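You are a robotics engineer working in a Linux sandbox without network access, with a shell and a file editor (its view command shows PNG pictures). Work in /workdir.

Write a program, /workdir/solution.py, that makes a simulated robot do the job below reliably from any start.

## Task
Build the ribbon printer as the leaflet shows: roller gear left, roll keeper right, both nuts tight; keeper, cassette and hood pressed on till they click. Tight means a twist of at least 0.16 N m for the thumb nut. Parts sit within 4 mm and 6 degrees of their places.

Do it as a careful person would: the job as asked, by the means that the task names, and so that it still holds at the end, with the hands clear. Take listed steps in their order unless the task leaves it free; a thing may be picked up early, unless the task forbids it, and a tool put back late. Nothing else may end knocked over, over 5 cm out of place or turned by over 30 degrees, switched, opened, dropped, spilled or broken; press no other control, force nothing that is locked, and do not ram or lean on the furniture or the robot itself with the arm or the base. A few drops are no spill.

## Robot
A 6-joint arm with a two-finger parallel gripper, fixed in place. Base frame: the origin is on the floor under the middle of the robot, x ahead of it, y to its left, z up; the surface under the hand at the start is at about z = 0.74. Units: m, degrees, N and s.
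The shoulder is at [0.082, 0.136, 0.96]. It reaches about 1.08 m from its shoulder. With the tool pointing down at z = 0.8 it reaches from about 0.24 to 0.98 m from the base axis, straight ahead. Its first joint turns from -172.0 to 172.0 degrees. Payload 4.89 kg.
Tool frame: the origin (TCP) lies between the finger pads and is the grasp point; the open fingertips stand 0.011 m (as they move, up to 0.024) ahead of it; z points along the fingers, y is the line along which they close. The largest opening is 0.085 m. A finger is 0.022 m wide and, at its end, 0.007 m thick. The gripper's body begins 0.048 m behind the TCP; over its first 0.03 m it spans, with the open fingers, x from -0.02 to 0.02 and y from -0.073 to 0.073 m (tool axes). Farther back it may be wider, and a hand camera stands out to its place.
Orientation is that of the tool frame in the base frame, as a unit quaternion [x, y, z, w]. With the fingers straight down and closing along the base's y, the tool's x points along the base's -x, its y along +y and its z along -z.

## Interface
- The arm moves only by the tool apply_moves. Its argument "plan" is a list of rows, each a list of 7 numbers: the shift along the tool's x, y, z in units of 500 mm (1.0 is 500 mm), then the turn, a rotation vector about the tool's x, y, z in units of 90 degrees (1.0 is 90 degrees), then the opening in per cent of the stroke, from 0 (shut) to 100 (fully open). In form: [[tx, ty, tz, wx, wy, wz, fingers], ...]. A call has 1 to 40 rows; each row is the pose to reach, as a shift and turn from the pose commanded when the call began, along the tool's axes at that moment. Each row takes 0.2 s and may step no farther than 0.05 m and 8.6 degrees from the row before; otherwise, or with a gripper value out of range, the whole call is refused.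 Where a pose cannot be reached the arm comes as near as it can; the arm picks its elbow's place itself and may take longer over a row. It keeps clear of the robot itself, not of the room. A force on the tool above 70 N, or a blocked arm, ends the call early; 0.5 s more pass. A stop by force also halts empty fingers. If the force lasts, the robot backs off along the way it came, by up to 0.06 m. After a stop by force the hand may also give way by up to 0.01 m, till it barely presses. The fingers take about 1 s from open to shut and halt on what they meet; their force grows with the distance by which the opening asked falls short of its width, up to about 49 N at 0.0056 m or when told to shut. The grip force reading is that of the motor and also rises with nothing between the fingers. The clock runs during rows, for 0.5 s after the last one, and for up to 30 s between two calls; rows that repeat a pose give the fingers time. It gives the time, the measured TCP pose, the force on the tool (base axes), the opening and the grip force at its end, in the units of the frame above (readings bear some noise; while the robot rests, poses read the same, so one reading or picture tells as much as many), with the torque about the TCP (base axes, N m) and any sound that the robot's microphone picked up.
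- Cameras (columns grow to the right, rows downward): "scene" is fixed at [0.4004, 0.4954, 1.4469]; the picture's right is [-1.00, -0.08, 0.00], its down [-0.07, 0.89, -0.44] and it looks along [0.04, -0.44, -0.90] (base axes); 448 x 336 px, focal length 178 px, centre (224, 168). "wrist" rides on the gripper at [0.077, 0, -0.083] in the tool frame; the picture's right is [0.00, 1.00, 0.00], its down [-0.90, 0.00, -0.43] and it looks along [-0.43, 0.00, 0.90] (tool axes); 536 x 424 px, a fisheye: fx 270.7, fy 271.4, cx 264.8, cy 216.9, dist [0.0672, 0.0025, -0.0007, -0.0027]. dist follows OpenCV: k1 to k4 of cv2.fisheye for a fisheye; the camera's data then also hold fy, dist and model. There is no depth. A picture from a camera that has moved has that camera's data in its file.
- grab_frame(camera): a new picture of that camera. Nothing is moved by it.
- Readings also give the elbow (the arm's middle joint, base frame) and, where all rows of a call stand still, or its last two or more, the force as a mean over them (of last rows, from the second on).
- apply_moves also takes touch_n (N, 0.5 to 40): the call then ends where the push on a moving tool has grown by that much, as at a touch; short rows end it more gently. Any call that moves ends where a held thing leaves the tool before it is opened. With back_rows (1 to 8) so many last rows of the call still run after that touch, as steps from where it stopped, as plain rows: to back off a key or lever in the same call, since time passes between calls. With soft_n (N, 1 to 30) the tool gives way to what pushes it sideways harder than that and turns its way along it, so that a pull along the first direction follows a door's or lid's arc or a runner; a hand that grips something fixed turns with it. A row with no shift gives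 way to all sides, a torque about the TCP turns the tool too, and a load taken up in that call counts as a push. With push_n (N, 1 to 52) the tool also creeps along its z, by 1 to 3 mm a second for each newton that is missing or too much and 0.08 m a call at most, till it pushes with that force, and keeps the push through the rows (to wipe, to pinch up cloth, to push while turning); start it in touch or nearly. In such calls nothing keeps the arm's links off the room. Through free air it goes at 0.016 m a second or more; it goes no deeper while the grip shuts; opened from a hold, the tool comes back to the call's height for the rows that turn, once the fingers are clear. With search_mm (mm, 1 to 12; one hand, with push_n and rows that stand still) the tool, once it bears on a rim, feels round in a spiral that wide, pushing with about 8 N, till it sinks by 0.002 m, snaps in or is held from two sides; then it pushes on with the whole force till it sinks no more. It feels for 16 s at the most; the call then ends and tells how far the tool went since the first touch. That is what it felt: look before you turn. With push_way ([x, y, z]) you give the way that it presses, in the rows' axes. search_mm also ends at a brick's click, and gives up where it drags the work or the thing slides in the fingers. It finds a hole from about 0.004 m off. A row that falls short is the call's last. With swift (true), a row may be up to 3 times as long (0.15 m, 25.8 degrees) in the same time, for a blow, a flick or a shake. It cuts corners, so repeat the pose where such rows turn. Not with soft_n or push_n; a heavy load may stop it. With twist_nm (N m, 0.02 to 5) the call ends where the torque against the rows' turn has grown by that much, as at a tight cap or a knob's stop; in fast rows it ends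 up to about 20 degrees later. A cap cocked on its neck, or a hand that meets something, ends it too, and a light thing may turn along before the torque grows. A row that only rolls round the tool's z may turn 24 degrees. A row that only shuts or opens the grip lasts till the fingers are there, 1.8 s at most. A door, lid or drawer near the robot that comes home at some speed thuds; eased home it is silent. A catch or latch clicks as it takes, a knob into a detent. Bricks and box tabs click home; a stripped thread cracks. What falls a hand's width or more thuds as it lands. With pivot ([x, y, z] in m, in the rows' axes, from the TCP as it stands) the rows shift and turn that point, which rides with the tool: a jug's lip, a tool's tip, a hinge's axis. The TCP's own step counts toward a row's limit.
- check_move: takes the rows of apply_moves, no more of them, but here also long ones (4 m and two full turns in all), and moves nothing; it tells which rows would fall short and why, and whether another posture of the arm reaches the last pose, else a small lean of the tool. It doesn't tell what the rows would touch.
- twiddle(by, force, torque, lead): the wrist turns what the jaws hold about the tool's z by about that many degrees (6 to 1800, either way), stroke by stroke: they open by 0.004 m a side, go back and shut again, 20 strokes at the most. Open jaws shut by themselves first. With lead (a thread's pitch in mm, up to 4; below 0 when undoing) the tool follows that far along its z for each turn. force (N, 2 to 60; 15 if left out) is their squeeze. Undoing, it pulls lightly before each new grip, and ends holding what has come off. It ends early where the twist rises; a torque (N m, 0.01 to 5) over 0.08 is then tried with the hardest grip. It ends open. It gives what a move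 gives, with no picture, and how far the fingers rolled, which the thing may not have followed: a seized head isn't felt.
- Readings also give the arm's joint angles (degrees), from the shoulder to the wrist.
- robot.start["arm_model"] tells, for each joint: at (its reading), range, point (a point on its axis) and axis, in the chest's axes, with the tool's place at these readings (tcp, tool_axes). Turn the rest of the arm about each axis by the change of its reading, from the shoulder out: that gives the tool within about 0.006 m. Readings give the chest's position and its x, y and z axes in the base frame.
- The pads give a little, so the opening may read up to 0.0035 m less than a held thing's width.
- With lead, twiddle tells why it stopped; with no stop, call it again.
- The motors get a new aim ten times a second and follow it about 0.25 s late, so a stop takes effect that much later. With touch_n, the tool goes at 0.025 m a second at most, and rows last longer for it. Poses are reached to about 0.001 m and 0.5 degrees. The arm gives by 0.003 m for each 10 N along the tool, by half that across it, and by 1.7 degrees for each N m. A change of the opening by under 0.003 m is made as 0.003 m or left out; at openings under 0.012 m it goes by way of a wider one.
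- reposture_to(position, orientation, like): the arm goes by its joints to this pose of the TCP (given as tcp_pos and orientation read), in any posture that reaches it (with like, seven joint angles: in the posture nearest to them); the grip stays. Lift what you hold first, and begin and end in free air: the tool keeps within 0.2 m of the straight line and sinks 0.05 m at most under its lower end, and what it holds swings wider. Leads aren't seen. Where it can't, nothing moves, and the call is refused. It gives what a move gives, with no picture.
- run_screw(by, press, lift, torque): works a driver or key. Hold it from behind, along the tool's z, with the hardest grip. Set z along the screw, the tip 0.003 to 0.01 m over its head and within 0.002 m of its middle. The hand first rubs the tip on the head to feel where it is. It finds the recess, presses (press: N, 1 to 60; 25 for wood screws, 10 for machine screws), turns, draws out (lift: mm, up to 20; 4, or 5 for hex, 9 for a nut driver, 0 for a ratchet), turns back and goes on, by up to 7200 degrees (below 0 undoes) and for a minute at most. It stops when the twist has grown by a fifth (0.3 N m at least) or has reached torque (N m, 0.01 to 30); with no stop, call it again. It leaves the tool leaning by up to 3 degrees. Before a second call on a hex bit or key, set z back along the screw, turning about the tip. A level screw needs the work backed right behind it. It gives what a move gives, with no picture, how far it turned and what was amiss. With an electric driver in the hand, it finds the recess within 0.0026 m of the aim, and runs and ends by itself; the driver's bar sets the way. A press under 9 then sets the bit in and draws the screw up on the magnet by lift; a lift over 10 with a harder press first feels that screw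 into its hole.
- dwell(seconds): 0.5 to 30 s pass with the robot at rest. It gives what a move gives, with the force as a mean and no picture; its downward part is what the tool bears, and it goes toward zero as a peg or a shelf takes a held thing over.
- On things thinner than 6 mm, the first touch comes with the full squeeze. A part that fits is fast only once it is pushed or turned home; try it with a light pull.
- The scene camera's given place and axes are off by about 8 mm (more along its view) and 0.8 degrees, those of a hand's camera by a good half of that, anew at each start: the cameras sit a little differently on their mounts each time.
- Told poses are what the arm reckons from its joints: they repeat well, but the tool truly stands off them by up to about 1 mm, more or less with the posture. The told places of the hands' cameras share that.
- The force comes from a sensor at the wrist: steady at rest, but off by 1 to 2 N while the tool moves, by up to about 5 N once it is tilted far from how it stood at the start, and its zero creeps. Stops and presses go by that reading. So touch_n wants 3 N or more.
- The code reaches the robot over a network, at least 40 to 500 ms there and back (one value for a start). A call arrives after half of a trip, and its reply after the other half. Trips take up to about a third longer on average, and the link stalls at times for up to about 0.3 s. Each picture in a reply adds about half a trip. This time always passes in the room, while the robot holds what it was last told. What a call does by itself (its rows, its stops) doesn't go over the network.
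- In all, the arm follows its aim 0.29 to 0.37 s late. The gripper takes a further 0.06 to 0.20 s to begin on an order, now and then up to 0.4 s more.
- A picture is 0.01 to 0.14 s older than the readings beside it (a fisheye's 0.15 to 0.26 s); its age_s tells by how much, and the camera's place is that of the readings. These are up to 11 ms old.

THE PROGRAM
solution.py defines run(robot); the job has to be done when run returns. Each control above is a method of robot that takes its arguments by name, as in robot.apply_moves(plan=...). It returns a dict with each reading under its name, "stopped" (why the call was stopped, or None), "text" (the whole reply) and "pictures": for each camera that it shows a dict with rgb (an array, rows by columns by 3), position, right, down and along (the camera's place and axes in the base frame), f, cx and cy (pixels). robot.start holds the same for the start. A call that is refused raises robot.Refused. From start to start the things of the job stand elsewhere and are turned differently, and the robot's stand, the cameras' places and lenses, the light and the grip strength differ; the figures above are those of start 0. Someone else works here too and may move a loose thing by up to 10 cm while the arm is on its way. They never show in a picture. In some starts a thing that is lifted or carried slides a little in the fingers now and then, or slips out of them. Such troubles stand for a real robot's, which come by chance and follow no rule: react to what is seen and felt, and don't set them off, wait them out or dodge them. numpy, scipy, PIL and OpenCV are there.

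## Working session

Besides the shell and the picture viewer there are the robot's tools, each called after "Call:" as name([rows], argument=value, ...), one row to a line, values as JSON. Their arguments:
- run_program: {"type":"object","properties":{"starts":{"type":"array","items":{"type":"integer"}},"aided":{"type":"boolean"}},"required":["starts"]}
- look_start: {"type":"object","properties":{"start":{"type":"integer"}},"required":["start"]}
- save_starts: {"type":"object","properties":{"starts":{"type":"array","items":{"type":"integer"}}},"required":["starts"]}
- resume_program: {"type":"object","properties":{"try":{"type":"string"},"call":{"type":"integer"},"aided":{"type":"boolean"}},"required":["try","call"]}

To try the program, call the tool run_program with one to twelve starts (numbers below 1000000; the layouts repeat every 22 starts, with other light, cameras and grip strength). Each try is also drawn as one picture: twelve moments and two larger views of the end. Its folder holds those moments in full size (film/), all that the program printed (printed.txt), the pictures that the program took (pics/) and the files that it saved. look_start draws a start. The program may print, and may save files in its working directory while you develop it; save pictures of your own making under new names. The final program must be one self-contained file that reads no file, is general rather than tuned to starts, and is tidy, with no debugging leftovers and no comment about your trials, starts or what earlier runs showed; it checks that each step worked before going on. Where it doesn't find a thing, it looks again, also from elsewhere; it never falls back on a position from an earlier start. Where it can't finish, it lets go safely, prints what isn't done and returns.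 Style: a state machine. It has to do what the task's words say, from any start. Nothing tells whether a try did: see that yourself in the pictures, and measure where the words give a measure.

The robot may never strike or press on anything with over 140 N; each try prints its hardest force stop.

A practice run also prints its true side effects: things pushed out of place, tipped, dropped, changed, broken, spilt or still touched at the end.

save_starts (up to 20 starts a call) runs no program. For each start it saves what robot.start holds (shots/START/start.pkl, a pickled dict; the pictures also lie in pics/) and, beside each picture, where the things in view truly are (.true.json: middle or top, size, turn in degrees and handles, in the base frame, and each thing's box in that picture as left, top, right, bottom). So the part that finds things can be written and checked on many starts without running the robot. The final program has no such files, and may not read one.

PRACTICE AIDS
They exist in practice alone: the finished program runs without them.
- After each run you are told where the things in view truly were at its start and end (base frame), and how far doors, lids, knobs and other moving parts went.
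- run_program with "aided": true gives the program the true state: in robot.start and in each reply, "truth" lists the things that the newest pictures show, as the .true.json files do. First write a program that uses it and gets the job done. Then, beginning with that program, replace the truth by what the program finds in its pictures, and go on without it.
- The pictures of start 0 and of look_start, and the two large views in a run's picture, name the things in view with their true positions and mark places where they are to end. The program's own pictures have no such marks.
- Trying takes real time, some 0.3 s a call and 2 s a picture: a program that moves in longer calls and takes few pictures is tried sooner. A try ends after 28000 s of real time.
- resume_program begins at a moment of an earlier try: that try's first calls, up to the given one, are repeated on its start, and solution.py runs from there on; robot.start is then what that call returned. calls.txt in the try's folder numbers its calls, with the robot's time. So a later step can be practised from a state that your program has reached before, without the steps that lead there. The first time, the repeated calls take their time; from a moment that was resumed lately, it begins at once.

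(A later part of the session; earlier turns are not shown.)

View /workdir/out/a.png

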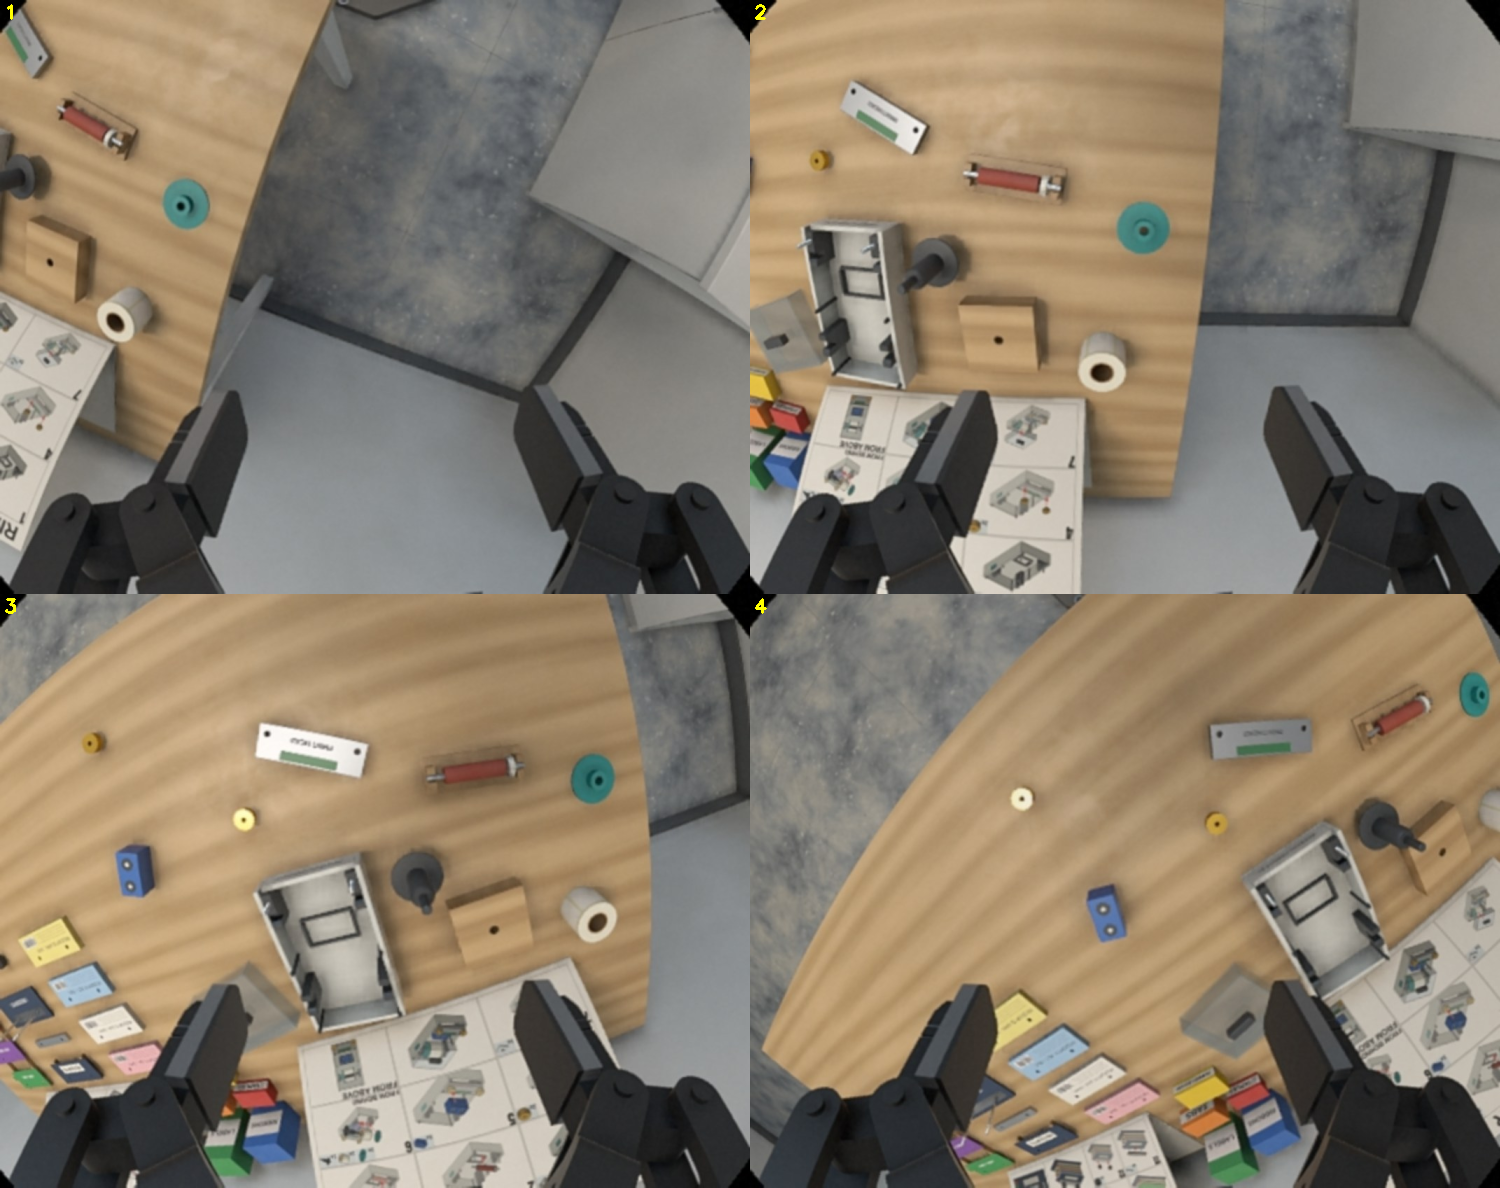

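```bash
cd /workdir; ls; wc -l dev/*.py; cat tools/build.sh; cat dev/states.txt
```

```text
dev
out
pics
runs
shots
solution.py
start0
tools
   87 dev/a_head.py
   76 dev/b_kin.py
  143 dev/c_solid.py
   64 dev/d_parts.py
  283 dev/e_view.py
   16 dev/ex1.py
   13 dev/ex2.py
   33 dev/ex3.py
   11 dev/ex4.py
   18 dev/ex5.py
  117 dev/f_find.py
  101 dev/g_arm.py
  150 dev/h_scene.py
  148 dev/i_plan.py
   27 dev/j_jobs.py
  158 dev/k_watch.py
  206 dev/l_build.py
   38 dev/lib0.py
   52 dev/x_arm.py
   85 dev/z_debug.py
 1826 total
#!/bin/bash
# build.sh final | build.sh [ONLY list as python]
cd /workdir
cat dev/[a-l]_*.py > solution.py
if [ "$1" != final ]; then
  echo "ONLY = ${1:-None}" >> solution.py
  echo "STATES = '$(cat dev/states.txt)'.split()" >> solution.py
  cat dev/z_debug.py >> solution.py
  [ -n "$2" ] && cat "$2" >> solution.py
fi
python -m pyflakes solution.py 2>/dev/null | head; python -c "import ast;ast.parse(open('solution.py').read())"
survey calibrate take_stock plan reach take carry set_down align insert tighten press release verify recover finish
```

```bash
cd /workdir; cat dev/a_head.py dev/b_kin.py dev/c_solid.py dev/d_parts.py
```

```text
import collections
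import functools
import itertools
import math

import cv2
import numpy as np
from scipy import ndimage, optimize
from scipy.spatial.transform import Rotation

MM = 1e-3
UP = np.array([0.0, 0.0, 1.0])


# ---------------------------------------------------------------- geometry

def vec(*values):
    return np.array(values, float)


def unit(v):
    v = np.asarray(v, float)
    return v / (np.linalg.norm(v) + 1e-12)


def heading(degrees):
    return vec(math.cos(math.radians(degrees)), math.sin(math.radians(degrees)), 0)


def bearing(v):
    return math.degrees(math.atan2(v[1], v[0]))


def wrap(degrees, period=360.0):
    return (degrees + period / 2) % period - period / 2


def angle_between(a, b):
    return math.degrees(math.acos(np.clip(unit(a) @ unit(b), -1, 1)))


def rotation(rotvec):
    return cv2.Rodrigues(np.asarray(rotvec, float))[0]


def turn(axis, degrees):
    return rotation(unit(axis) * math.radians(degrees))


def rotvec_of(R):
    return Rotation.from_matrix(R).as_rotvec()


def pose(R=None, p=(0, 0, 0)):
    T = np.eye(4)
    if R is not None:
        T[:3, :3] = R
    T[:3, 3] = p
    return T


def inverse(T):
    return pose(T[:3, :3].T, -T[:3, :3].T @ T[:3, 3])


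def apply(T, points):
    return np.asarray(points, float) @ T[:3, :3].T + T[:3, 3]


def shifted(T, offset):
    return pose(T[:3, :3], T[:3, 3] + offset)


def flat_pose(p, yaw):
    return pose(turn(UP, yaw), p)


def tool_axes(along, closing):
    """Tool orientation from the way the fingers point and the line on which they close."""
    z = unit(along)
    y = unit(closing - z * (z @ closing))
    return np.column_stack([np.cross(y, z), y, z])


def tool_down(camera_side):
    """Fingers straight down, with the hand camera standing out toward this bearing."""
    return tool_axes(-UP, heading(camera_side - 90))


# ---------------------------------------------------------------- the arm

class Kinematics:
    """Closed-form model of the arm (three parallel joints and an offset wrist), in its start posture."""

    def __init__(self, start):
        model = start["arm_model"]
        chest = pose(np.array(start["chest axes"]).T, start["chest position"])
        self.used = [i for i, a in enumerate(model["axis"]) if np.linalg.norm(a) > 0.5]
        self.q0 = np.array(model["at"])[self.used]
        self.range = np.array(model["range"])[self.used]
        self.points = apply(chest, model["point"])[self.used]
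        self.axes = np.array([unit(chest[:3, :3] @ model["axis"][i]) for i in self.used])
        self.tool0 = chest @ pose(Rotation.from_matrix(np.array(model["tool_axes"]).T).as_matrix(), model["tcp"])
        self.base = self.points[0]
        side = self.axes[1]
        out = np.cross(side, UP)
        plane = np.array([[(p - self.base) @ out, p[2]] for p in self.points])
        self.shoulder = plane[1]
        self.upper = np.linalg.norm(plane[2] - plane[1])
        self.fore = np.linalg.norm(plane[3] - plane[2])
        self.hand = (self.tool0[:3, 3] - self.points[4]) @ self.tool0[:3, 2]
        wrist = self.tool0[:3, 3] - self.hand * self.tool0[:3, 2]
        self.offset = (wrist - self.base) @ side
        self.link = (wrist - self.points[3]) @ unit(np.cross(self.tool0[:3, 2], side))
        self.zero = self._angles(self.tool0)
        self.sense = np.sign([self.axes[0] @ UP, 1, self.axes[2] @ side, self.axes[3] @ side,
                              self.axes[4] @ np.cross(side, self.tool0[:3, 2]), self.axes[5] @ self.tool0[:3, 2]])

    def _angles(self, T):
        z = T[:3, 2]
        wrist = T[:3, 3] - self.hand * z
        arm = wrist - self.base
        radius = math.hypot(arm[0], arm[1])
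        if radius < abs(self.offset) + 0.08:
            return None
        pan = bearing(arm) - math.degrees(math.asin(self.offset / radius))
        out, side = heading(pan), heading(pan + 90)
        link = unit(np.cross(z, side))
        joint = wrist - self.link * link
        d = vec((joint - self.base) @ out, joint[2]) - self.shoulder
        bend = (d @ d - self.upper ** 2 - self.fore ** 2) / (2 * self.upper * self.fore)
        if abs(bend) >= 1:
            return None
        elbow = math.acos(bend)
        lift = math.atan2(d[0], d[1]) - math.atan2(self.fore * math.sin(elbow), self.upper + self.fore * bend)
        pitch = math.atan2(link @ out, link[2]) - lift - elbow
        roll = math.atan2(np.cross(link, T[:3, 0]) @ z, link @ T[:3, 0])
        return vec(pan, *np.degrees([lift, elbow, pitch]), angle_between(side, z), math.degrees(roll))

    def joints(self, T):
        """Joint angles that give this tool pose, or None."""
        angles = self._angles(T)
        if angles is None:
            return None
        middle = self.range.mean(axis=1)
        return middle + wrap(self.q0 + self.sense * (angles - self.zero) - middle)

    def margin(self, T):
        """Degrees left to the nearest joint limit or singular posture (below 0: out of reach)."""
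        q = self.joints(T)
        if q is None:
            return -90.0
        limits = min((q - self.range[:, 0]).min(), (self.range[:, 1] - q).min())
        return min(limits, abs(wrap(q[4], 180)) - 15, q[2] - 8)

    def links(self, q):
        """The tool pose and a point on each joint's axis at these joint angles."""
        T, points = np.eye(4), []
        for axis, point, change in zip(self.axes, self.points, q - self.q0):
            points.append(apply(T, point))
            R = turn(axis, change)
            T = T @ pose(R, point - R @ point)
        return T @ self.tool0, np.array(points)


# ---------------------------------------------------------------- shapes

class Solid:
    """A part made of boxes and of rods along its z axis. Sizes are given in millimetres."""

    def __init__(self, *pieces):
        self.pieces = list(pieces)
        self.paints = np.array([p[0] for p in pieces] + ["none"])
        self.round = np.array([p[1] for p in pieces])
        self.middle = np.array([p[2] for p in pieces]) * MM
        self.half = np.array([p[3] for p in pieces]) * MM
        self.low = (self.middle - self.half).min(axis=0)
        self.high = (self.middle + self.half).max(axis=0)
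        self.centre = (self.low + self.high) / 2
        self.corners = np.array(list(itertools.product(*zip(self.low, self.high))))
        self.radius = np.linalg.norm(self.high - self.centre)

    def distance(self, points):
        """Signed distance of points (in the part's frame) from the part."""
        d = np.abs(points[:, None, :] - self.middle)
        gap = d - self.half
        gap[:, self.round, 0] = np.hypot(d[:, self.round, 0], d[:, self.round, 1]) - self.half[self.round, 0]
        gap[:, self.round, 1] = -1.0
        return (np.linalg.norm(np.maximum(gap, 0), axis=2) + np.minimum(gap.max(axis=2), 0)).min(axis=1)

    def cast(self, eye, rays):
        """For each ray from the eye: how far it runs, the piece it meets (-1 for none) and the face."""
        o = (eye - self.middle)[None]
        d = np.where(np.abs(rays) < 1e-9, 1e-9, rays)[:, None, :]
        a, b = (-self.half - o) / d, (self.half - o) / d
        near, far = np.minimum(a, b), np.maximum(a, b)
        if self.round.any():
            o2, d2 = o[:, self.round, :2], d[:, :, :2]
            qa, qb = (d2 ** 2).sum(2), (o2 * d2).sum(2)
            root = qb ** 2 - qa * ((o2 ** 2).sum(2) - self.half[self.round, 0] ** 2)
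            width = np.where(root > 0, np.sqrt(np.abs(root)), -1.0)
            near[:, self.round, :2] = ((-qb - width) / qa)[..., None]
            far[:, self.round, :2] = ((-qb + width) / qa)[..., None]
        enter = near.max(axis=2)
        enter[(enter > far.min(axis=2)) | (enter < 0)] = np.inf
        piece, rows = enter.argmin(axis=1), np.arange(len(rays))
        length = enter[rows, piece]
        return length, np.where(np.isfinite(length), piece, -1), near[rows, piece].argmax(axis=1)

    def outline(self, eye, step):
        """Points, with their tangents, on all the edges that could show from the eye."""
        points, tangents = [], []

        def line(a, b):
            length = np.linalg.norm(b - a)
            n = int(length / step)
            if n >= 2:
                points.append(a + (b - a) * ((np.arange(n - 1) + 1.0) / n)[:, None])
                tangents.append(np.tile((b - a) / length, (n - 1, 1)))

        for is_round, middle, half in zip(self.round, self.middle, self.half):
            e = eye - middle
            ends = [np.sign(e[2])] if half[2] < 0.2 * MM else [-1, 1]
            if is_round:
                n = max(10, int(2 * math.pi * half[0] / step))
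                angle = (np.arange(n) + 0.5) * 2 * math.pi / n
                out = np.column_stack([np.cos(angle), np.sin(angle), np.zeros(n)])
                for end in ends:
                    shown = (out @ e > half[0]) | (end * e[2] > half[2])
                    points.append(middle + out[shown] * half[0] + UP * end * half[2])
                    tangents.append(np.cross(UP, out[shown]))
                if math.hypot(e[0], e[1]) > half[0]:
                    spread = math.degrees(math.acos(half[0] / math.hypot(e[0], e[1])))
                    for side in (-spread, spread):
                        foot = middle + heading(bearing(e) + side) * half[0]
                        line(foot - UP * half[2], foot + UP * half[2])
                continue
            for i, j, k in ((0, 1, 2), (1, 0, 2), (2, 0, 1)):
                for sj, sk in itertools.product((-1, 1), ends if k == 2 else (-1, 1)):
                    if sj * e[j] > half[j] or sk * e[k] > half[k]:
                        a = np.zeros(3)
                        a[i], a[j], a[k] = -1, sj, sk
                        b = a.copy()
                        b[i] = 1
                        line(middle + a * half, middle + b * half)
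        return np.vstack(points), np.vstack(tangents)

    def edges(self, eye, step):
        """The edges that do show: points, tangents and the paint on their left and right."""
        points, tangents = self.outline(eye, step)
        sight = points - eye
        across = np.cross(sight, tangents)
        size = np.linalg.norm(across, axis=1, keepdims=True)
        across *= 0.15 * MM / (size + 1e-12)
        (l1, p1, f1), (l2, p2, f2) = self.cast(eye, sight + across), self.cast(eye, sight - across)
        depth = np.linalg.norm(sight, axis=1)
        l1, l2 = np.minimum(l1, 9.0), np.minimum(l2, 9.0)
        seen = ((np.maximum(l1, l2) - 1) * depth > -2 * MM) & ((np.minimum(l1, l2) - 1) * depth > -8 * MM)
        differs = (self.paints[p1] != self.paints[p2]) | (f1 != f2) | (np.abs(l1 - l2) * depth > 3 * MM)
        keep = seen & differs & (np.maximum(p1, p2) >= 0) & (size[:, 0] > 0.25 * depth)
        return points[keep], tangents[keep], self.paints[p1[keep]], self.paints[p2[keep]]

    def probes(self, eye, count=28):
        """Points spread over the part as seen from the eye and over a fringe round it, with their paints."""
        ahead = unit(self.centre - eye)
        longest = np.eye(3)[np.argsort(self.high - self.low)[::-1]]
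        across = next(unit(np.cross(ahead, axis)) for axis in longest if abs(axis @ ahead) < 0.8)
        axes = np.array([across, np.cross(ahead, across)])
        sight = self.corners - eye
        flat = sight @ axes.T / np.maximum(sight @ ahead, 0.02)[:, None]
        middle, half = (flat.max(axis=0) + flat.min(axis=0)) / 2, np.ptp(flat, axis=0) / 2
        step = 2 * math.sqrt(half.prod()) / count
        grid = np.stack(np.meshgrid(*[np.arange(-h - 3 * step, h + 3 * step, step) for h in half]), axis=-1)
        rays = ahead + (middle + grid.reshape(-1, 2)) @ axes
        length, piece, _ = self.cast(eye, rays)
        gap, nearest = ndimage.distance_transform_edt((piece < 0).reshape(grid.shape[:2]), return_indices=True)
        length = length.reshape(gap.shape)[tuple(nearest)].ravel()
        keep = (gap.ravel() < 3.1) & np.isfinite(length)
        return eye + rays[keep] * length[keep, None], self.paints[piece[keep]]

    def skin(self, step):
        """Points spread over the faces of all pieces."""
        points = []
        for is_round, middle, half in zip(self.round, self.middle, self.half):
            spans = [np.linspace(-1, 1, 2 + int(2 * h / step)) for h in half]
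            grid = np.array(list(itertools.product(*spans)))
            grid = grid[np.abs(grid).max(axis=1) > 0.999]
            if is_round:
                reach = np.abs(grid[:, :2]).max(axis=1) / np.maximum(np.hypot(grid[:, 0], grid[:, 1]), 1e-9)
                grid[:, :2] *= reach[:, None]
            points.append(middle + grid * half)
        points = np.vstack(points)
        return points[self.distance(points) > -1 * MM]


def box(paint, x, y, z):
    spans = np.sort([x, y, z], axis=1)
    return paint, False, spans.mean(axis=1), (spans[:, 1] - spans[:, 0]) / 2


def rod(paint, radius, z, x=0.0, y=0.0):
    return paint, True, vec(x, y, (z[0] + z[1]) / 2), vec(radius, radius, abs(z[1] - z[0]) / 2)


def spot(paint, radius, z, x=0.0, y=0.0, proud=0.05):
    return rod(paint, radius, (z - abs(proud), z + abs(proud)), x, y)


# ---------------------------------------------------------------- the kit

def body_pieces():
    pieces = [box("shell", (-60, 60), (-105, 105), (2, 8)),
              box("shell", (-60, 60), (99, 105), (2, 45)),
              box("shell", (-60, 60), (-105, -99), (2, 33.7))]
    for s in (-1, 1):
        x = (42 * s, 54 * s)
        pieces += [box("shell", (54 * s, 60 * s), (-105, 105), (2, 45)),
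                   box("dark", x, (-98.7, -72.5), (8, 45)), box("dark", x, (-72.5, -65.2), (8, 28.2)),
                   box("dark", x, (-65.2, -56), (8, 45)),
                   box("dark", x, (32.3, 42.5), (8, 57.8)), box("dark", x, (42.5, 53.9), (8, 39)),
                   box("dark", x, (53.9, 64.1), (8, 57.8)),
                   rod("steel", 2.8, (45, 67.5), STUD[0] * s, STUD[1]),
                   rod("dark", 2.8, (8, 50), 53.55 * s, 2.65), rod("dark", 2.8, (8, 50), 53.55 * s, 98.75),
                   box("dark", (28.6 * s, 33 * s), (-45.8, -5.8), (8, 15)),
                   box("dark", (-33, 33), (-25.8 + 16.8 * s, -25.8 + 20 * s), (8, 15))]
    return pieces


STUD = (46.9, -88.0)
SHAPES = {
    "body": Solid(*body_pieces()),
    "roller": Solid(rod("red", 8.9, (-30, 33.5)), rod("white", 10, (-39.3, -33.2)), rod("steel", 3, (-52, 52))),
    "rest": Solid(box("wood", (-54, 54), (-20, 20), (0, 4)),
                  box("wood", (-53, -44), (-12, 12), (4, 22)), box("wood", (44, 53), (-12, 12), (4, 22))),
    "head": Solid(box("steel", (-56, 56), (-17.85, 17.85), (0, 11)), box("green", (-30, 30), (6, 16), (10.95, 11.05)),
                  spot("hole", 3.2, 11, -47, -7.8), spot("hole", 3.2, 11, 47, -7.8)),
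    "nut": Solid(rod("brass", 11.5, (4, 15)), rod("brass", 7, (0, 4)), spot("hole", 2.8, 15)),
    "cassette": Solid(box("blue", (-27.5, 27.5), (-15.75, 15.75), (0, 32)),
                      *[spot("hub", 8, 32, x) for x in (-14, 14)],
                      *[spot("white", 2.9, 32, x, proud=0.1) for x in (-14, 14)]),
    "block": Solid(box("wood", (-45, 45), (-45, 45), (0, 28)), spot("hole", 5.75, 28)),
    "spindle": Solid(rod("dark", 4.9, (0, 24)), rod("dark", 29, (24, 27)), rod("dark", 12, (27, 75)),
                     rod("dark", 4.9, (75, 104))),
    "roll": Solid(rod("white", 27, (0, 49)), spot("hole", 12.7, 49)),
    "keeper": Solid(rod("teal", 29, (0, 3)), rod("teal", 11, (3, 14)), spot("hole", 5.25, 14)),
    "reel": Solid(rod("dark", 4.9, (0, 104)), rod("dark", 29, (24, 27)), rod("white", 27, (27, 76)),
                  rod("teal", 29, (77, 80)), rod("teal", 11, (80, 91))),
    "hood": Solid(box("glass", (-60, 60), (-54.5, 54.5), (0, 35)), box("dark", (-24, 24), (-7, 7), (35, 49))),
    "leaflet": Solid(box("white", (-210, 210), (0, 328), (-0.1, 0))),
}


def fingertip(opening):
    """How far the fingertips stand ahead of the TCP at this opening."""
    return float(np.interp(opening / MM, (0, 12, 25, 40, 60, 85), (24.1, 24.4, 24.2, 22.7, 18.9, 11.2))) * MM


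@functools.lru_cache(maxsize=None)
def hand_shape(opening_mm):
    """The gripper with its camera, in the tool frame."""
    h, t = opening_mm / 2, fingertip(opening_mm * MM) / MM
    pieces = [box("hand", (-20, 20), (-30, 30), (-100, -48)), rod("hand", 37.5, (-205, -95)),
              box("hand", (-55, -35), (-15, 15), (-122, -80)), box("camera", (68, 100), (-13, 13), (-112, -82))]
    for s in (-1, 1):
        pieces += [box("pad", (-11, 11), (s * h, s * (h + 7.5)), (t - 37.5, t)),
                   box("hand", (-8, 8), (s * (h + 7), s * (h + 13)), (t - 38, t - 8)),
                   box("hand", (-14, 14), (s * h, s * (h + 30)), (t - 55, t - 38)),
                   box("hand", (-20, 20), (s * h, s * min(73, h + 45)), (t - 75, t - 50)),
                   box("hand", (-20, 20), (s * 20, s * 68), (-95, t - 70))]
    return Solid(*pieces)
```

```bash
cd /workdir; cat dev/e_view.py dev/f_find.py
```

```text
# ---------------------------------------------------------------- pictures

# Logarithms of brightness, red/green and blue/green, each against the table's wood: middle and spread.
PAINTS = {
    "wood": ((-0.15, 0.01, -0.01), (0.6, 0.06, 0.08)),
    "shell": ((0.0, -0.185, 0.27), (0.45, 0.07, 0.08)),
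    "steel": ((0.15, -0.21, 0.32), (0.55, 0.07, 0.08)),
    "dark": ((-1.1, -0.23, 0.33), (0.42, 0.1, 0.11)),
    "glass": ((-0.07, -0.16, 0.24), (0.3, 0.07, 0.08)),
    "white": ((0.4, -0.18, 0.24), (0.38, 0.07, 0.08)),
    "red": ((-0.57, 0.5, 0.15), (0.6, 0.2, 0.12)),
    "blue": ((-0.55, -0.5, 0.76), (0.7, 0.25, 0.18)),
    "teal": ((-0.45, -1.1, 0.31), (0.7, 0.45, 0.11)),
    "green": ((-0.4, -0.6, 0.03), (0.6, 0.24, 0.14)),
    "brass": ((-0.25, 0.08, -0.8), (0.8, 0.13, 0.36)),
    "hub": ((-0.5, -0.28, 0.42), (0.4, 0.13, 0.17)),
    "hole": ((-1.8, -0.1, -0.1), (0.85, 1.1, 0.9)),
}
PICTURE_SIZE = (424, 536)
CAMERA_SEAT = pose(turn(vec(0, 1, 0), -25.47) @ turn(UP, 90), (0.077, 0, -0.083))


class Lens:
    """The hand camera: its fisheye, and its true seat on the tool against the told one."""

    def __init__(self, picture):
        self.focal = vec(picture["f"], picture["fy"])
        self.centre = vec(picture["cx"], picture["cy"])
        self.bend = np.r_[np.array(picture["dist"])[::-1], 1.0]
        self.fix = np.eye(4)
        self.doubt = 8 * MM
        self.masks = {}

    @staticmethod
    def told(picture):
        axes = np.column_stack([picture["right"], picture["down"], picture["along"]])
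        return pose(Rotation.from_matrix(axes).as_matrix(), picture["position"])

    @property
    def seat(self):
        return CAMERA_SEAT @ self.fix

    def correct(self, fix):
        self.fix, self.doubt, self.masks = fix, 1.5 * MM, {}

    def project(self, points):
        radius = np.hypot(points[..., 0], points[..., 1]) + 1e-12
        angle = np.minimum(np.arctan2(radius, points[..., 2]), 1.3)
        return self.centre + self.focal * points[..., :2] * (angle * np.polyval(self.bend, angle ** 2) / radius)[..., None]

    def rays(self, pixels):
        flat = (pixels - self.centre) / self.focal
        radius = np.linalg.norm(flat, axis=-1, keepdims=True) + 1e-12
        angle = radius
        for _ in range(6):
            angle = radius / np.polyval(self.bend, angle ** 2)
        return np.concatenate([np.sin(angle) * flat / radius, np.cos(angle)], axis=-1)

    def clear_pixels(self, opening):
        """The pixels that show neither the hand nor the rim of the picture."""
        key = 2 * round(opening / MM / 2)
        if key not in self.masks:
            rows, columns = np.mgrid[2:PICTURE_SIZE[0]:4, 2:PICTURE_SIZE[1]:4]
            rays = self.rays(np.column_stack([columns.ravel(), rows.ravel()]))
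            hand = Solid(*[p for p in hand_shape(key).pieces if p[0] != "camera"])
            clear = (hand.cast(self.seat[:3, 3], rays @ self.seat[:3, :3].T)[1] < 0) & (rays[:, 2] > 0.46)
            clear = cv2.resize(clear.reshape(rows.shape).astype(np.uint8), PICTURE_SIZE[::-1],
                               interpolation=cv2.INTER_NEAREST)
            size = 1 + 2 * round(self.doubt / 0.12 * self.focal[0])
            self.masks[key] = cv2.erode(clear, np.ones((size, size), np.uint8), borderValue=0) > 0
        return self.masks[key]


class View:
    """One picture of the hand camera."""

    def __init__(self, lens, picture, opening):
        self.lens, self.opening = lens, opening
        self.told = lens.told(picture)
        self.tool = self.told @ inverse(CAMERA_SEAT)
        self.rgb = cv2.GaussianBlur(np.asarray(picture["rgb"], np.float32), (0, 0), 0.6)
        logs = np.log(cv2.GaussianBlur(self.rgb, (0, 0), 0.6) + 4)
        tones = np.dstack([logs.mean(axis=2), logs[..., 0] - logs[..., 1], logs[..., 2] - logs[..., 1]])
        woody = (np.abs(tones[..., 1] - 0.25) < 0.22) & (np.abs(tones[..., 2] + 0.35) < 0.25) & (tones[..., 0] > 3.4)
        self.tones = tones - (np.median(tones[woody], axis=0) if woody.sum() > 2000 else np.float32([4.7, 0.18, -0.3]))
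        self.maps = {}

    @property
    def camera(self):
        return self.told @ self.lens.fix

    @property
    def eye(self):
        return self.camera[:3, 3]

    def project(self, points):
        return self.lens.project(apply(inverse(self.camera), points))

    def shows(self, pixels):
        index = np.clip(np.rint(pixels), 0, np.array(PICTURE_SIZE[::-1]) - 1).astype(int)
        return self.lens.clear_pixels(self.opening)[index[..., 1], index[..., 0]]

    def likeness(self, paint):
        """From 0 to 1 for each pixel: how much it looks like this paint."""
        if paint not in self.maps:
            middle, spread = np.float32(PAINTS[paint])
            self.maps[paint] = 1 / (1 + (((self.tones - middle) / spread) ** 2).sum(axis=2) ** 2 / 4)
        return self.maps[paint]

    def sample(self, paint, pixels):
        return pick(self.likeness(paint), pixels)


def pick(image, pixels, order=cv2.INTER_LINEAR):
    """The image's values at a table of pixel places."""
    return cv2.remap(image, np.ascontiguousarray(pixels, np.float32), None, order, borderMode=cv2.BORDER_REPLICATE)


def unhidden(view, points, blockers):
    """Which points no other thing hides; the blockers are pairs of shape and pose."""
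    free = np.ones(len(points), bool)
    for shape, T in blockers:
        into = inverse(T)
        eye = apply(into, view.eye)
        sight = apply(into, points) - eye
        depth = np.linalg.norm(sight, axis=1)
        near = np.linalg.norm(np.cross(sight, shape.centre - eye), axis=1) < (shape.radius + 2 * MM) * depth
        if near.any():
            free[near] &= (1 - shape.cast(eye, sight[near])[0]) * depth[near] < 1.5 * MM
    return free


def resemblance(view, shape, T, shifts=np.zeros((1, 3)), blockers=(), on_wood=True):
    """How well the picture shows the part's paints at this pose, and how much of it is in view, for each shift."""
    points, paints = shape.probes(apply(inverse(T), view.eye))
    points = apply(T, points)
    free = unhidden(view, points, blockers)
    pixels = view.project(points[free] + shifts[:, None, :])
    shown = view.shows(pixels)
    names, counts = np.unique(paints[paints != "none"], return_counts=True)
    total, weights = np.zeros(len(shifts)), np.zeros(len(shifts))
    for paint, weight in [*zip(names, counts ** 0.35 / (counts ** 0.35).sum()), ("none", 0.6)]:
        group = paints[free] == paint
        if not group.any():
            continue
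        if paint != "none":
            like = view.sample(paint, pixels[:, group])
        else:
            like = 1 - view.sample(names[counts.argmax()], pixels[:, group])
            if on_wood:
                wood = view.sample("wood", pixels[:, group])
                like = wood if names[counts.argmax()] == "wood" else (like + wood) / 2
        total += weight * (like * shown[:, group] + 0.5 * ~shown[:, group]).mean(axis=1)
        weights += weight
    return total / np.maximum(weights, 1e-9), shown.sum(axis=1) / len(points)


class EdgeMatch:
    """A part's edges at a guessed pose, each paired with the likeliest edge in the picture."""

    def __init__(self, view, shape, T, reach, blockers=()):
        self.view = view
        eye = apply(inverse(T), view.eye)
        step = np.clip(4 * np.linalg.norm(eye - shape.centre) / view.lens.focal[0], 1 * MM, shape.radius / 8)
        points, tangents, left, right = shape.edges(eye, max(step, shape.radius / 45))
        world, tangents = apply(T, points), tangents @ T[:3, :3].T
        across = np.cross(world - view.eye, tangents)
        across *= 0.01 * MM / (np.linalg.norm(across, axis=1, keepdims=True) + 1e-12)
        pixels = view.project(world)
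        along = view.project(world + tangents * 0.01 * MM) - pixels
        along /= np.linalg.norm(along, axis=1, keepdims=True) + 1e-12
        normals = along[:, ::-1] * (-1, 1)
        normals *= np.sign((normals * (view.project(world + across) - pixels)).sum(axis=1))[:, None]
        keep = view.shows(pixels) & unhidden(view, world + across * 100, blockers) \
            & unhidden(view, world - across * 100, blockers)
        self.share = keep.sum() / max(len(keep), 1)
        self.points, self.normals, self.targets = points[keep], normals[keep], pixels[keep]
        self.telling = (left != right)[keep]
        self.weights = np.zeros(len(self.points))
        if keep.any():
            self._snap(along[keep], left[keep], right[keep], reach)

    def _snap(self, along, left, right, reach):
        offsets = np.arange(-reach - 3, reach + 3.01, 0.5)
        line = self.targets[:, None] + self.normals[:, None] * offsets[:, None]
        colours = sum(pick(self.view.rgb, line + k * along[:, None], cv2.INTER_CUBIC) for k in (-1, 0, 1)) / 3
        change = colours[:, 2:] - colours[:, :-2]
        grey = change.mean(axis=2, keepdims=True)
        strength = np.sqrt(grey[..., 0] ** 2 + 2 * ((change - grey) ** 2).sum(axis=2))[:, 3:-3]
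        agree = np.ones(strength.shape)
        for paint in set(left) | set(right):
            if paint == "none":
                continue
            like = self.view.sample(paint, line)
            for side, other, here, there in ((left, right, like[:, 8:], like[:, :-8]),
                                             (right, left, like[:, :-8], like[:, 8:])):
                mine = side == paint
                agree[mine] *= 0.15 + 0.85 * here[mine]
                lone = mine & (other == "none") & (paint != "wood")
                agree[lone] *= 1 - 0.5 * there[lone]
        offsets = offsets[4:-4]
        peak = (strength[:, 1:-1] > strength[:, :-2]) & (strength[:, 1:-1] >= strength[:, 2:])
        merit = (strength ** 0.8 * agree * np.exp(-0.5 * (offsets / (0.7 * reach)) ** 2))[:, 1:-1] * peak
        i, j = np.arange(len(merit)), merit.argmax(axis=1) + 1
        before, best, after = strength[i, j - 1], strength[i, j], strength[i, j + 1]
        finer = np.clip(0.5 * (before - after) / (before - 2 * best + after - 1e-9), -0.5, 0.5)
        self.targets = self.targets + self.normals * (offsets[j] + 0.5 * finer)[:, None]
        self.weights = np.clip((best - 2) / 8, 0, 1) * np.clip(3 * agree[i, j], 0, 1) * peak.any(axis=1)

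    def misses(self, T, camera=None):
        """Pixels between each edge and its partner, with the part at this pose."""
        into = inverse(self.view.camera if camera is None else camera)
        return ((self.view.lens.project(apply(into @ T, self.points)) - self.targets) * self.normals).sum(axis=1)

    def support(self, T):
        """The share of the part's clear edges that the picture bears out."""
        if not self.telling.any():
            return 0.0
        return float((self.weights * (np.abs(self.misses(T)) < 1.2))[self.telling].mean())


def descend(misses, weights, x, scale, rounds=4):
    """Robust least squares for x, which is counted in units of its expected spread."""
    for _ in range(rounds):
        r = misses(x)
        J = np.column_stack([(misses(x + 1e-3 * e) - r) / 1e-3 for e in np.eye(len(x))])
        w = weights / (1 + (r / scale) ** 2)
        w = w / (1 + w.sum() / 60) / 0.6 ** 2
        x = x - np.linalg.solve(J.T @ (J * w[:, None]) + np.eye(len(x)), J.T @ (w * r) + x)
    return x


def nudged(T, change, axes, pivot):
    """The pose shifted by change[:3] (m) and turned by change[3:] (degrees), in these axes and about the pivot."""
    R = rotation(axes @ np.radians(change[3:]))
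    return pose(R, pivot - R @ pivot + axes @ change[:3]) @ T


def refine(views, shape, T, spread, axes=np.eye(3), pivot=None, reaches=(6, 4, 2.5, 2), blockers=()):
    """The pose that fits the part's edges in these pictures, and the share of edges that bear it out.

    The spread tells how far off the guess may be: millimetres along the axes, then degrees about them."""
    spread = np.array(spread, float) * (MM, MM, MM, 1, 1, 1)
    free = np.eye(6)[:, spread > 0] * spread[:, None]
    pivot = apply(T, shape.centre) if pivot is None else pivot

    def at(x):
        return nudged(T, free @ x, axes, pivot)

    x, matches = np.zeros(free.shape[1]), []
    for reach in reaches:
        matches = [EdgeMatch(view, shape, at(x), reach, blockers) for view in views]
        weights = np.concatenate([m.weights for m in matches])
        if weights.sum() < 4:
            return at(x), 0.0
        x = descend(lambda y: np.concatenate([m.misses(at(y)) for m in matches]), weights, x, reach / 4)
    counts = [m.telling.sum() + 1e-9 for m in matches]
    return at(x), float(np.average([m.support(at(x)) for m in matches], weights=counts))


def calibrate(lens, views, shape, T):
    """Finds the camera's true seat from pictures of one standing part, and gives that part's pose."""
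    fix, pivot = lens.fix, T[:3, 3]

    def at(x):
        slack = 0.25 * MM * x[9:].reshape(-1, 3)
        part = nudged(T, vec(8 * MM * x[6], 8 * MM * x[7], 0, 0, 0, 3 * x[8]), np.eye(3), pivot)
        return fix @ pose(rotation(np.radians(0.6 * x[3:6])), 6 * MM * x[:3]), part, slack

    def misses(x):
        seat, part, slack = at(x)
        return np.concatenate([m.misses(shifted(part, s), m.view.told @ seat) for m, s in zip(matches, slack)])

    x = np.zeros(9 + 3 * len(views))
    own = [refine([view], shape, T, (10, 10, 8, 1, 1, 3), reaches=(14, 9, 6, 4, 2.5))[0] for view in views]
    matches = [EdgeMatch(view, shape, part, 2) for view, part in zip(views, own)]
    weights = np.concatenate([m.weights for m in matches])
    for scale in (30, 3, 1, 0.5):
        x = descend(lambda y: 4 * misses(y), weights, x, 4 * scale, rounds=3)
    lens.correct(at(x)[0])
    return at(x)[1]


# ---------------------------------------------------------------- finding things

def stance(name, tilt=0.0, lift=0.0):
    """The thing's pose over a point of the table, tipped about the x axis and resting on its lowest point."""
    R = turn(vec(1, 0, 0), tilt)
    shape = SHAPES[name]
    foot = (shape.skin(4 * MM) @ R.T)[:, 2].min() if tilt else 0.0
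    return pose(R, UP * (lift * MM - foot) - (R @ shape.centre) * (1, 1, 0))


class Looks:
    """What to look for: the ways a thing may stand, the turns worth trying and the paints that give it away."""

    def __init__(self, stances, turns, cues, height, roam):
        self.stances, self.turns, self.cues, self.height, self.roam = stances, turns, cues, height * MM, roam * MM


LOOKS = {
    "body": Looks([stance("body")], range(0, 360, 12), {"shell": 45, "dark": 45}, 20, 45),
    "roller": Looks([stance("roller", 90, 9)], range(0, 360, 10), {"red": 18}, 19, 9),
    "head": Looks([stance("head")], range(0, 360, 10), {"green": 16, "steel": 22}, 11, 14),
    "nut": Looks([stance("nut")], [0], {"brass": 7}, 12, 5),
    "cassette": Looks([stance("cassette")], range(0, 180, 10), {"blue": 18}, 20, 12),
    "block": Looks([stance("block")], range(0, 90, 6), {"hole": 4, "wood": 12}, 28, 3),
    "spindle": Looks([stance("spindle", tilt) for tilt in (0, 48, 62, 76, 90, 107)], range(0, 360, 12),
                     {"dark": 16, "wood": 40}, 35, 30),
    "roll": Looks([stance("roll")], [0], {"hole": 9, "white": 18}, 49, 10),
    "keeper": Looks([stance("keeper")], [0], {"teal": 16}, 4, 8),
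    "hood": Looks([stance("hood")], range(0, 180, 10), {"dark": 11, "glass": 28}, 44, 12),
}
ON_TABLE = (6, 6, 0, 0, 0, 6)


def plan_grid(middle, radius, cell):
    steps = np.arange(-radius, radius + cell / 2, cell)
    return np.dstack([*np.meshgrid(steps, steps, indexing="ij"), np.zeros((len(steps),) * 2)]) + middle


def likely_spots(view, looks, table, near, within, most):
    """Places on the table where the picture shows the thing's telling paints."""
    cell = max(2, min(looks.cues.values()) / 4) * MM
    grid = plan_grid(vec(near[0], near[1], table + looks.height), within, cell)
    pixels = view.project(grid)
    shown = view.shows(pixels) & (np.linalg.norm(grid - view.eye, axis=2) < 2.2 * (view.eye[2] - table))
    merit = np.ones(shown.shape)
    for paint, blur in looks.cues.items():
        merit *= ndimage.gaussian_filter(view.sample(paint, pixels) * shown, blur * MM / cell)
    peaks = (merit == ndimage.maximum_filter(merit, 1 + int(2 * min(looks.cues.values()) * MM / cell))) & (merit > 0.02)
    best = np.argsort(-merit[peaks])[:most]
    return grid[peaks][best] * (1, 1, 0) + UP * table


def best_stance(view, name, spot, blockers=(), stances=None):
    """The pose round this spot at which the picture looks most like the thing."""
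    looks, shape = LOOKS[name], SHAPES[name]

    def tried(base, place, yaw, roam):
        shifts = plan_grid(np.zeros(3), roam, roam / 3).reshape(-1, 3)
        score, share = resemblance(view, shape, flat_pose(place, yaw) @ base, shifts, blockers)
        i = (score * np.minimum(1, 0.6 + share)).argmax()
        return score[i], base, place + shifts[i], yaw

    found = []
    for base in stances or looks.stances:
        upright_rod = shape.round.all() and abs(base[2, 2]) > 0.99
        found += [tried(base, spot, yaw, looks.roam) for yaw in ([0] if upright_rod else looks.turns)]
    finer = []
    for _, base, place, yaw in sorted(found, key=lambda f: -f[0])[:4]:
        best = max((tried(base, place, yaw + d, looks.roam / 3) for d in (-4, 0, 4)), key=lambda f: f[0])
        finer.append(tried(*best[1:], looks.roam / 9))
    score, base, place, yaw = max(finer, key=lambda f: f[0])
    return score, flat_pose(place, yaw) @ base


def sightings(view, name, table, near=None, within=0.55, blockers=(), stances=None):
    """Poses at which the picture may show the thing, each with a score from 0 to 1."""
    shape, found = SHAPES[name], []
    for spot in likely_spots(view, LOOKS[name], table, view.eye if near is None else near, within, 6):
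        score, T = best_stance(view, name, spot, blockers, stances)
        if score < 0.45:
            continue
        spread = (6, 6, 3, 6, 6, 6) if name == "spindle" else ON_TABLE
        T, support = refine([view], shape, T, spread, blockers=blockers)
        score, share = resemblance(view, shape, T, blockers=blockers)
        if share[0] > 0.4:
            found.append((score[0] * support, T))
    return found


def find_leaflet(views, table, middle):
    """The leaflet's pose, from the long straight line on which its paper meets the table; None if it doesn't show."""
    cell, best = 0.005, (0.15, None)
    centre = vec(middle[0], middle[1], table)
    grid = plan_grid(centre, 1.3, cell)
    maps, count = np.zeros(grid.shape[:2] + (2,), np.float32), np.zeros(grid.shape[:2] + (1,), np.float32)
    for view in views:
        pixels = view.project(grid)
        shown = view.shows(pixels)[..., None]
        maps += np.dstack([view.sample("white", pixels), view.sample("wood", pixels)]) * shown
        count += shown
    maps /= np.maximum(count, 1)
    for yaw in range(0, 360, 3):
        turned = (grid - centre) @ turn(UP, yaw).T
        paper, wood = np.moveaxis(pick(maps, turned[..., 1::-1] / cell + (len(grid) - 1) / 2), 2, 0)
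        merit = np.roll(cv2.blur(paper, (11, 85)), -6, axis=1) * np.roll(cv2.blur(wood, (3, 85)), 2, axis=1)
        merit *= turned @ heading(yaw + 90) > 0.3
        if merit.max() > best[0]:
            foot = turned.reshape(-1, 3)[merit.argmax()] + centre
            best = merit.max(), flat_pose(foot, yaw) @ pose(turn(vec(1, 0, 0), 54))
    if best[1] is None:
        return None
    axes = turn(UP, bearing(best[1][:3, 0]))
    guesses = [shifted(best[1], axes[:, 0] * along) for along in np.arange(-0.075, 0.08, 0.015)]
    fits = [refine(views, SHAPES["leaflet"], T, (10, 8, 0, 0, 0, 2), axes, T[:3, 3], (8, 5, 3)) for T in guesses]
    return max(fits, key=lambda fit: fit[1])[0]
```

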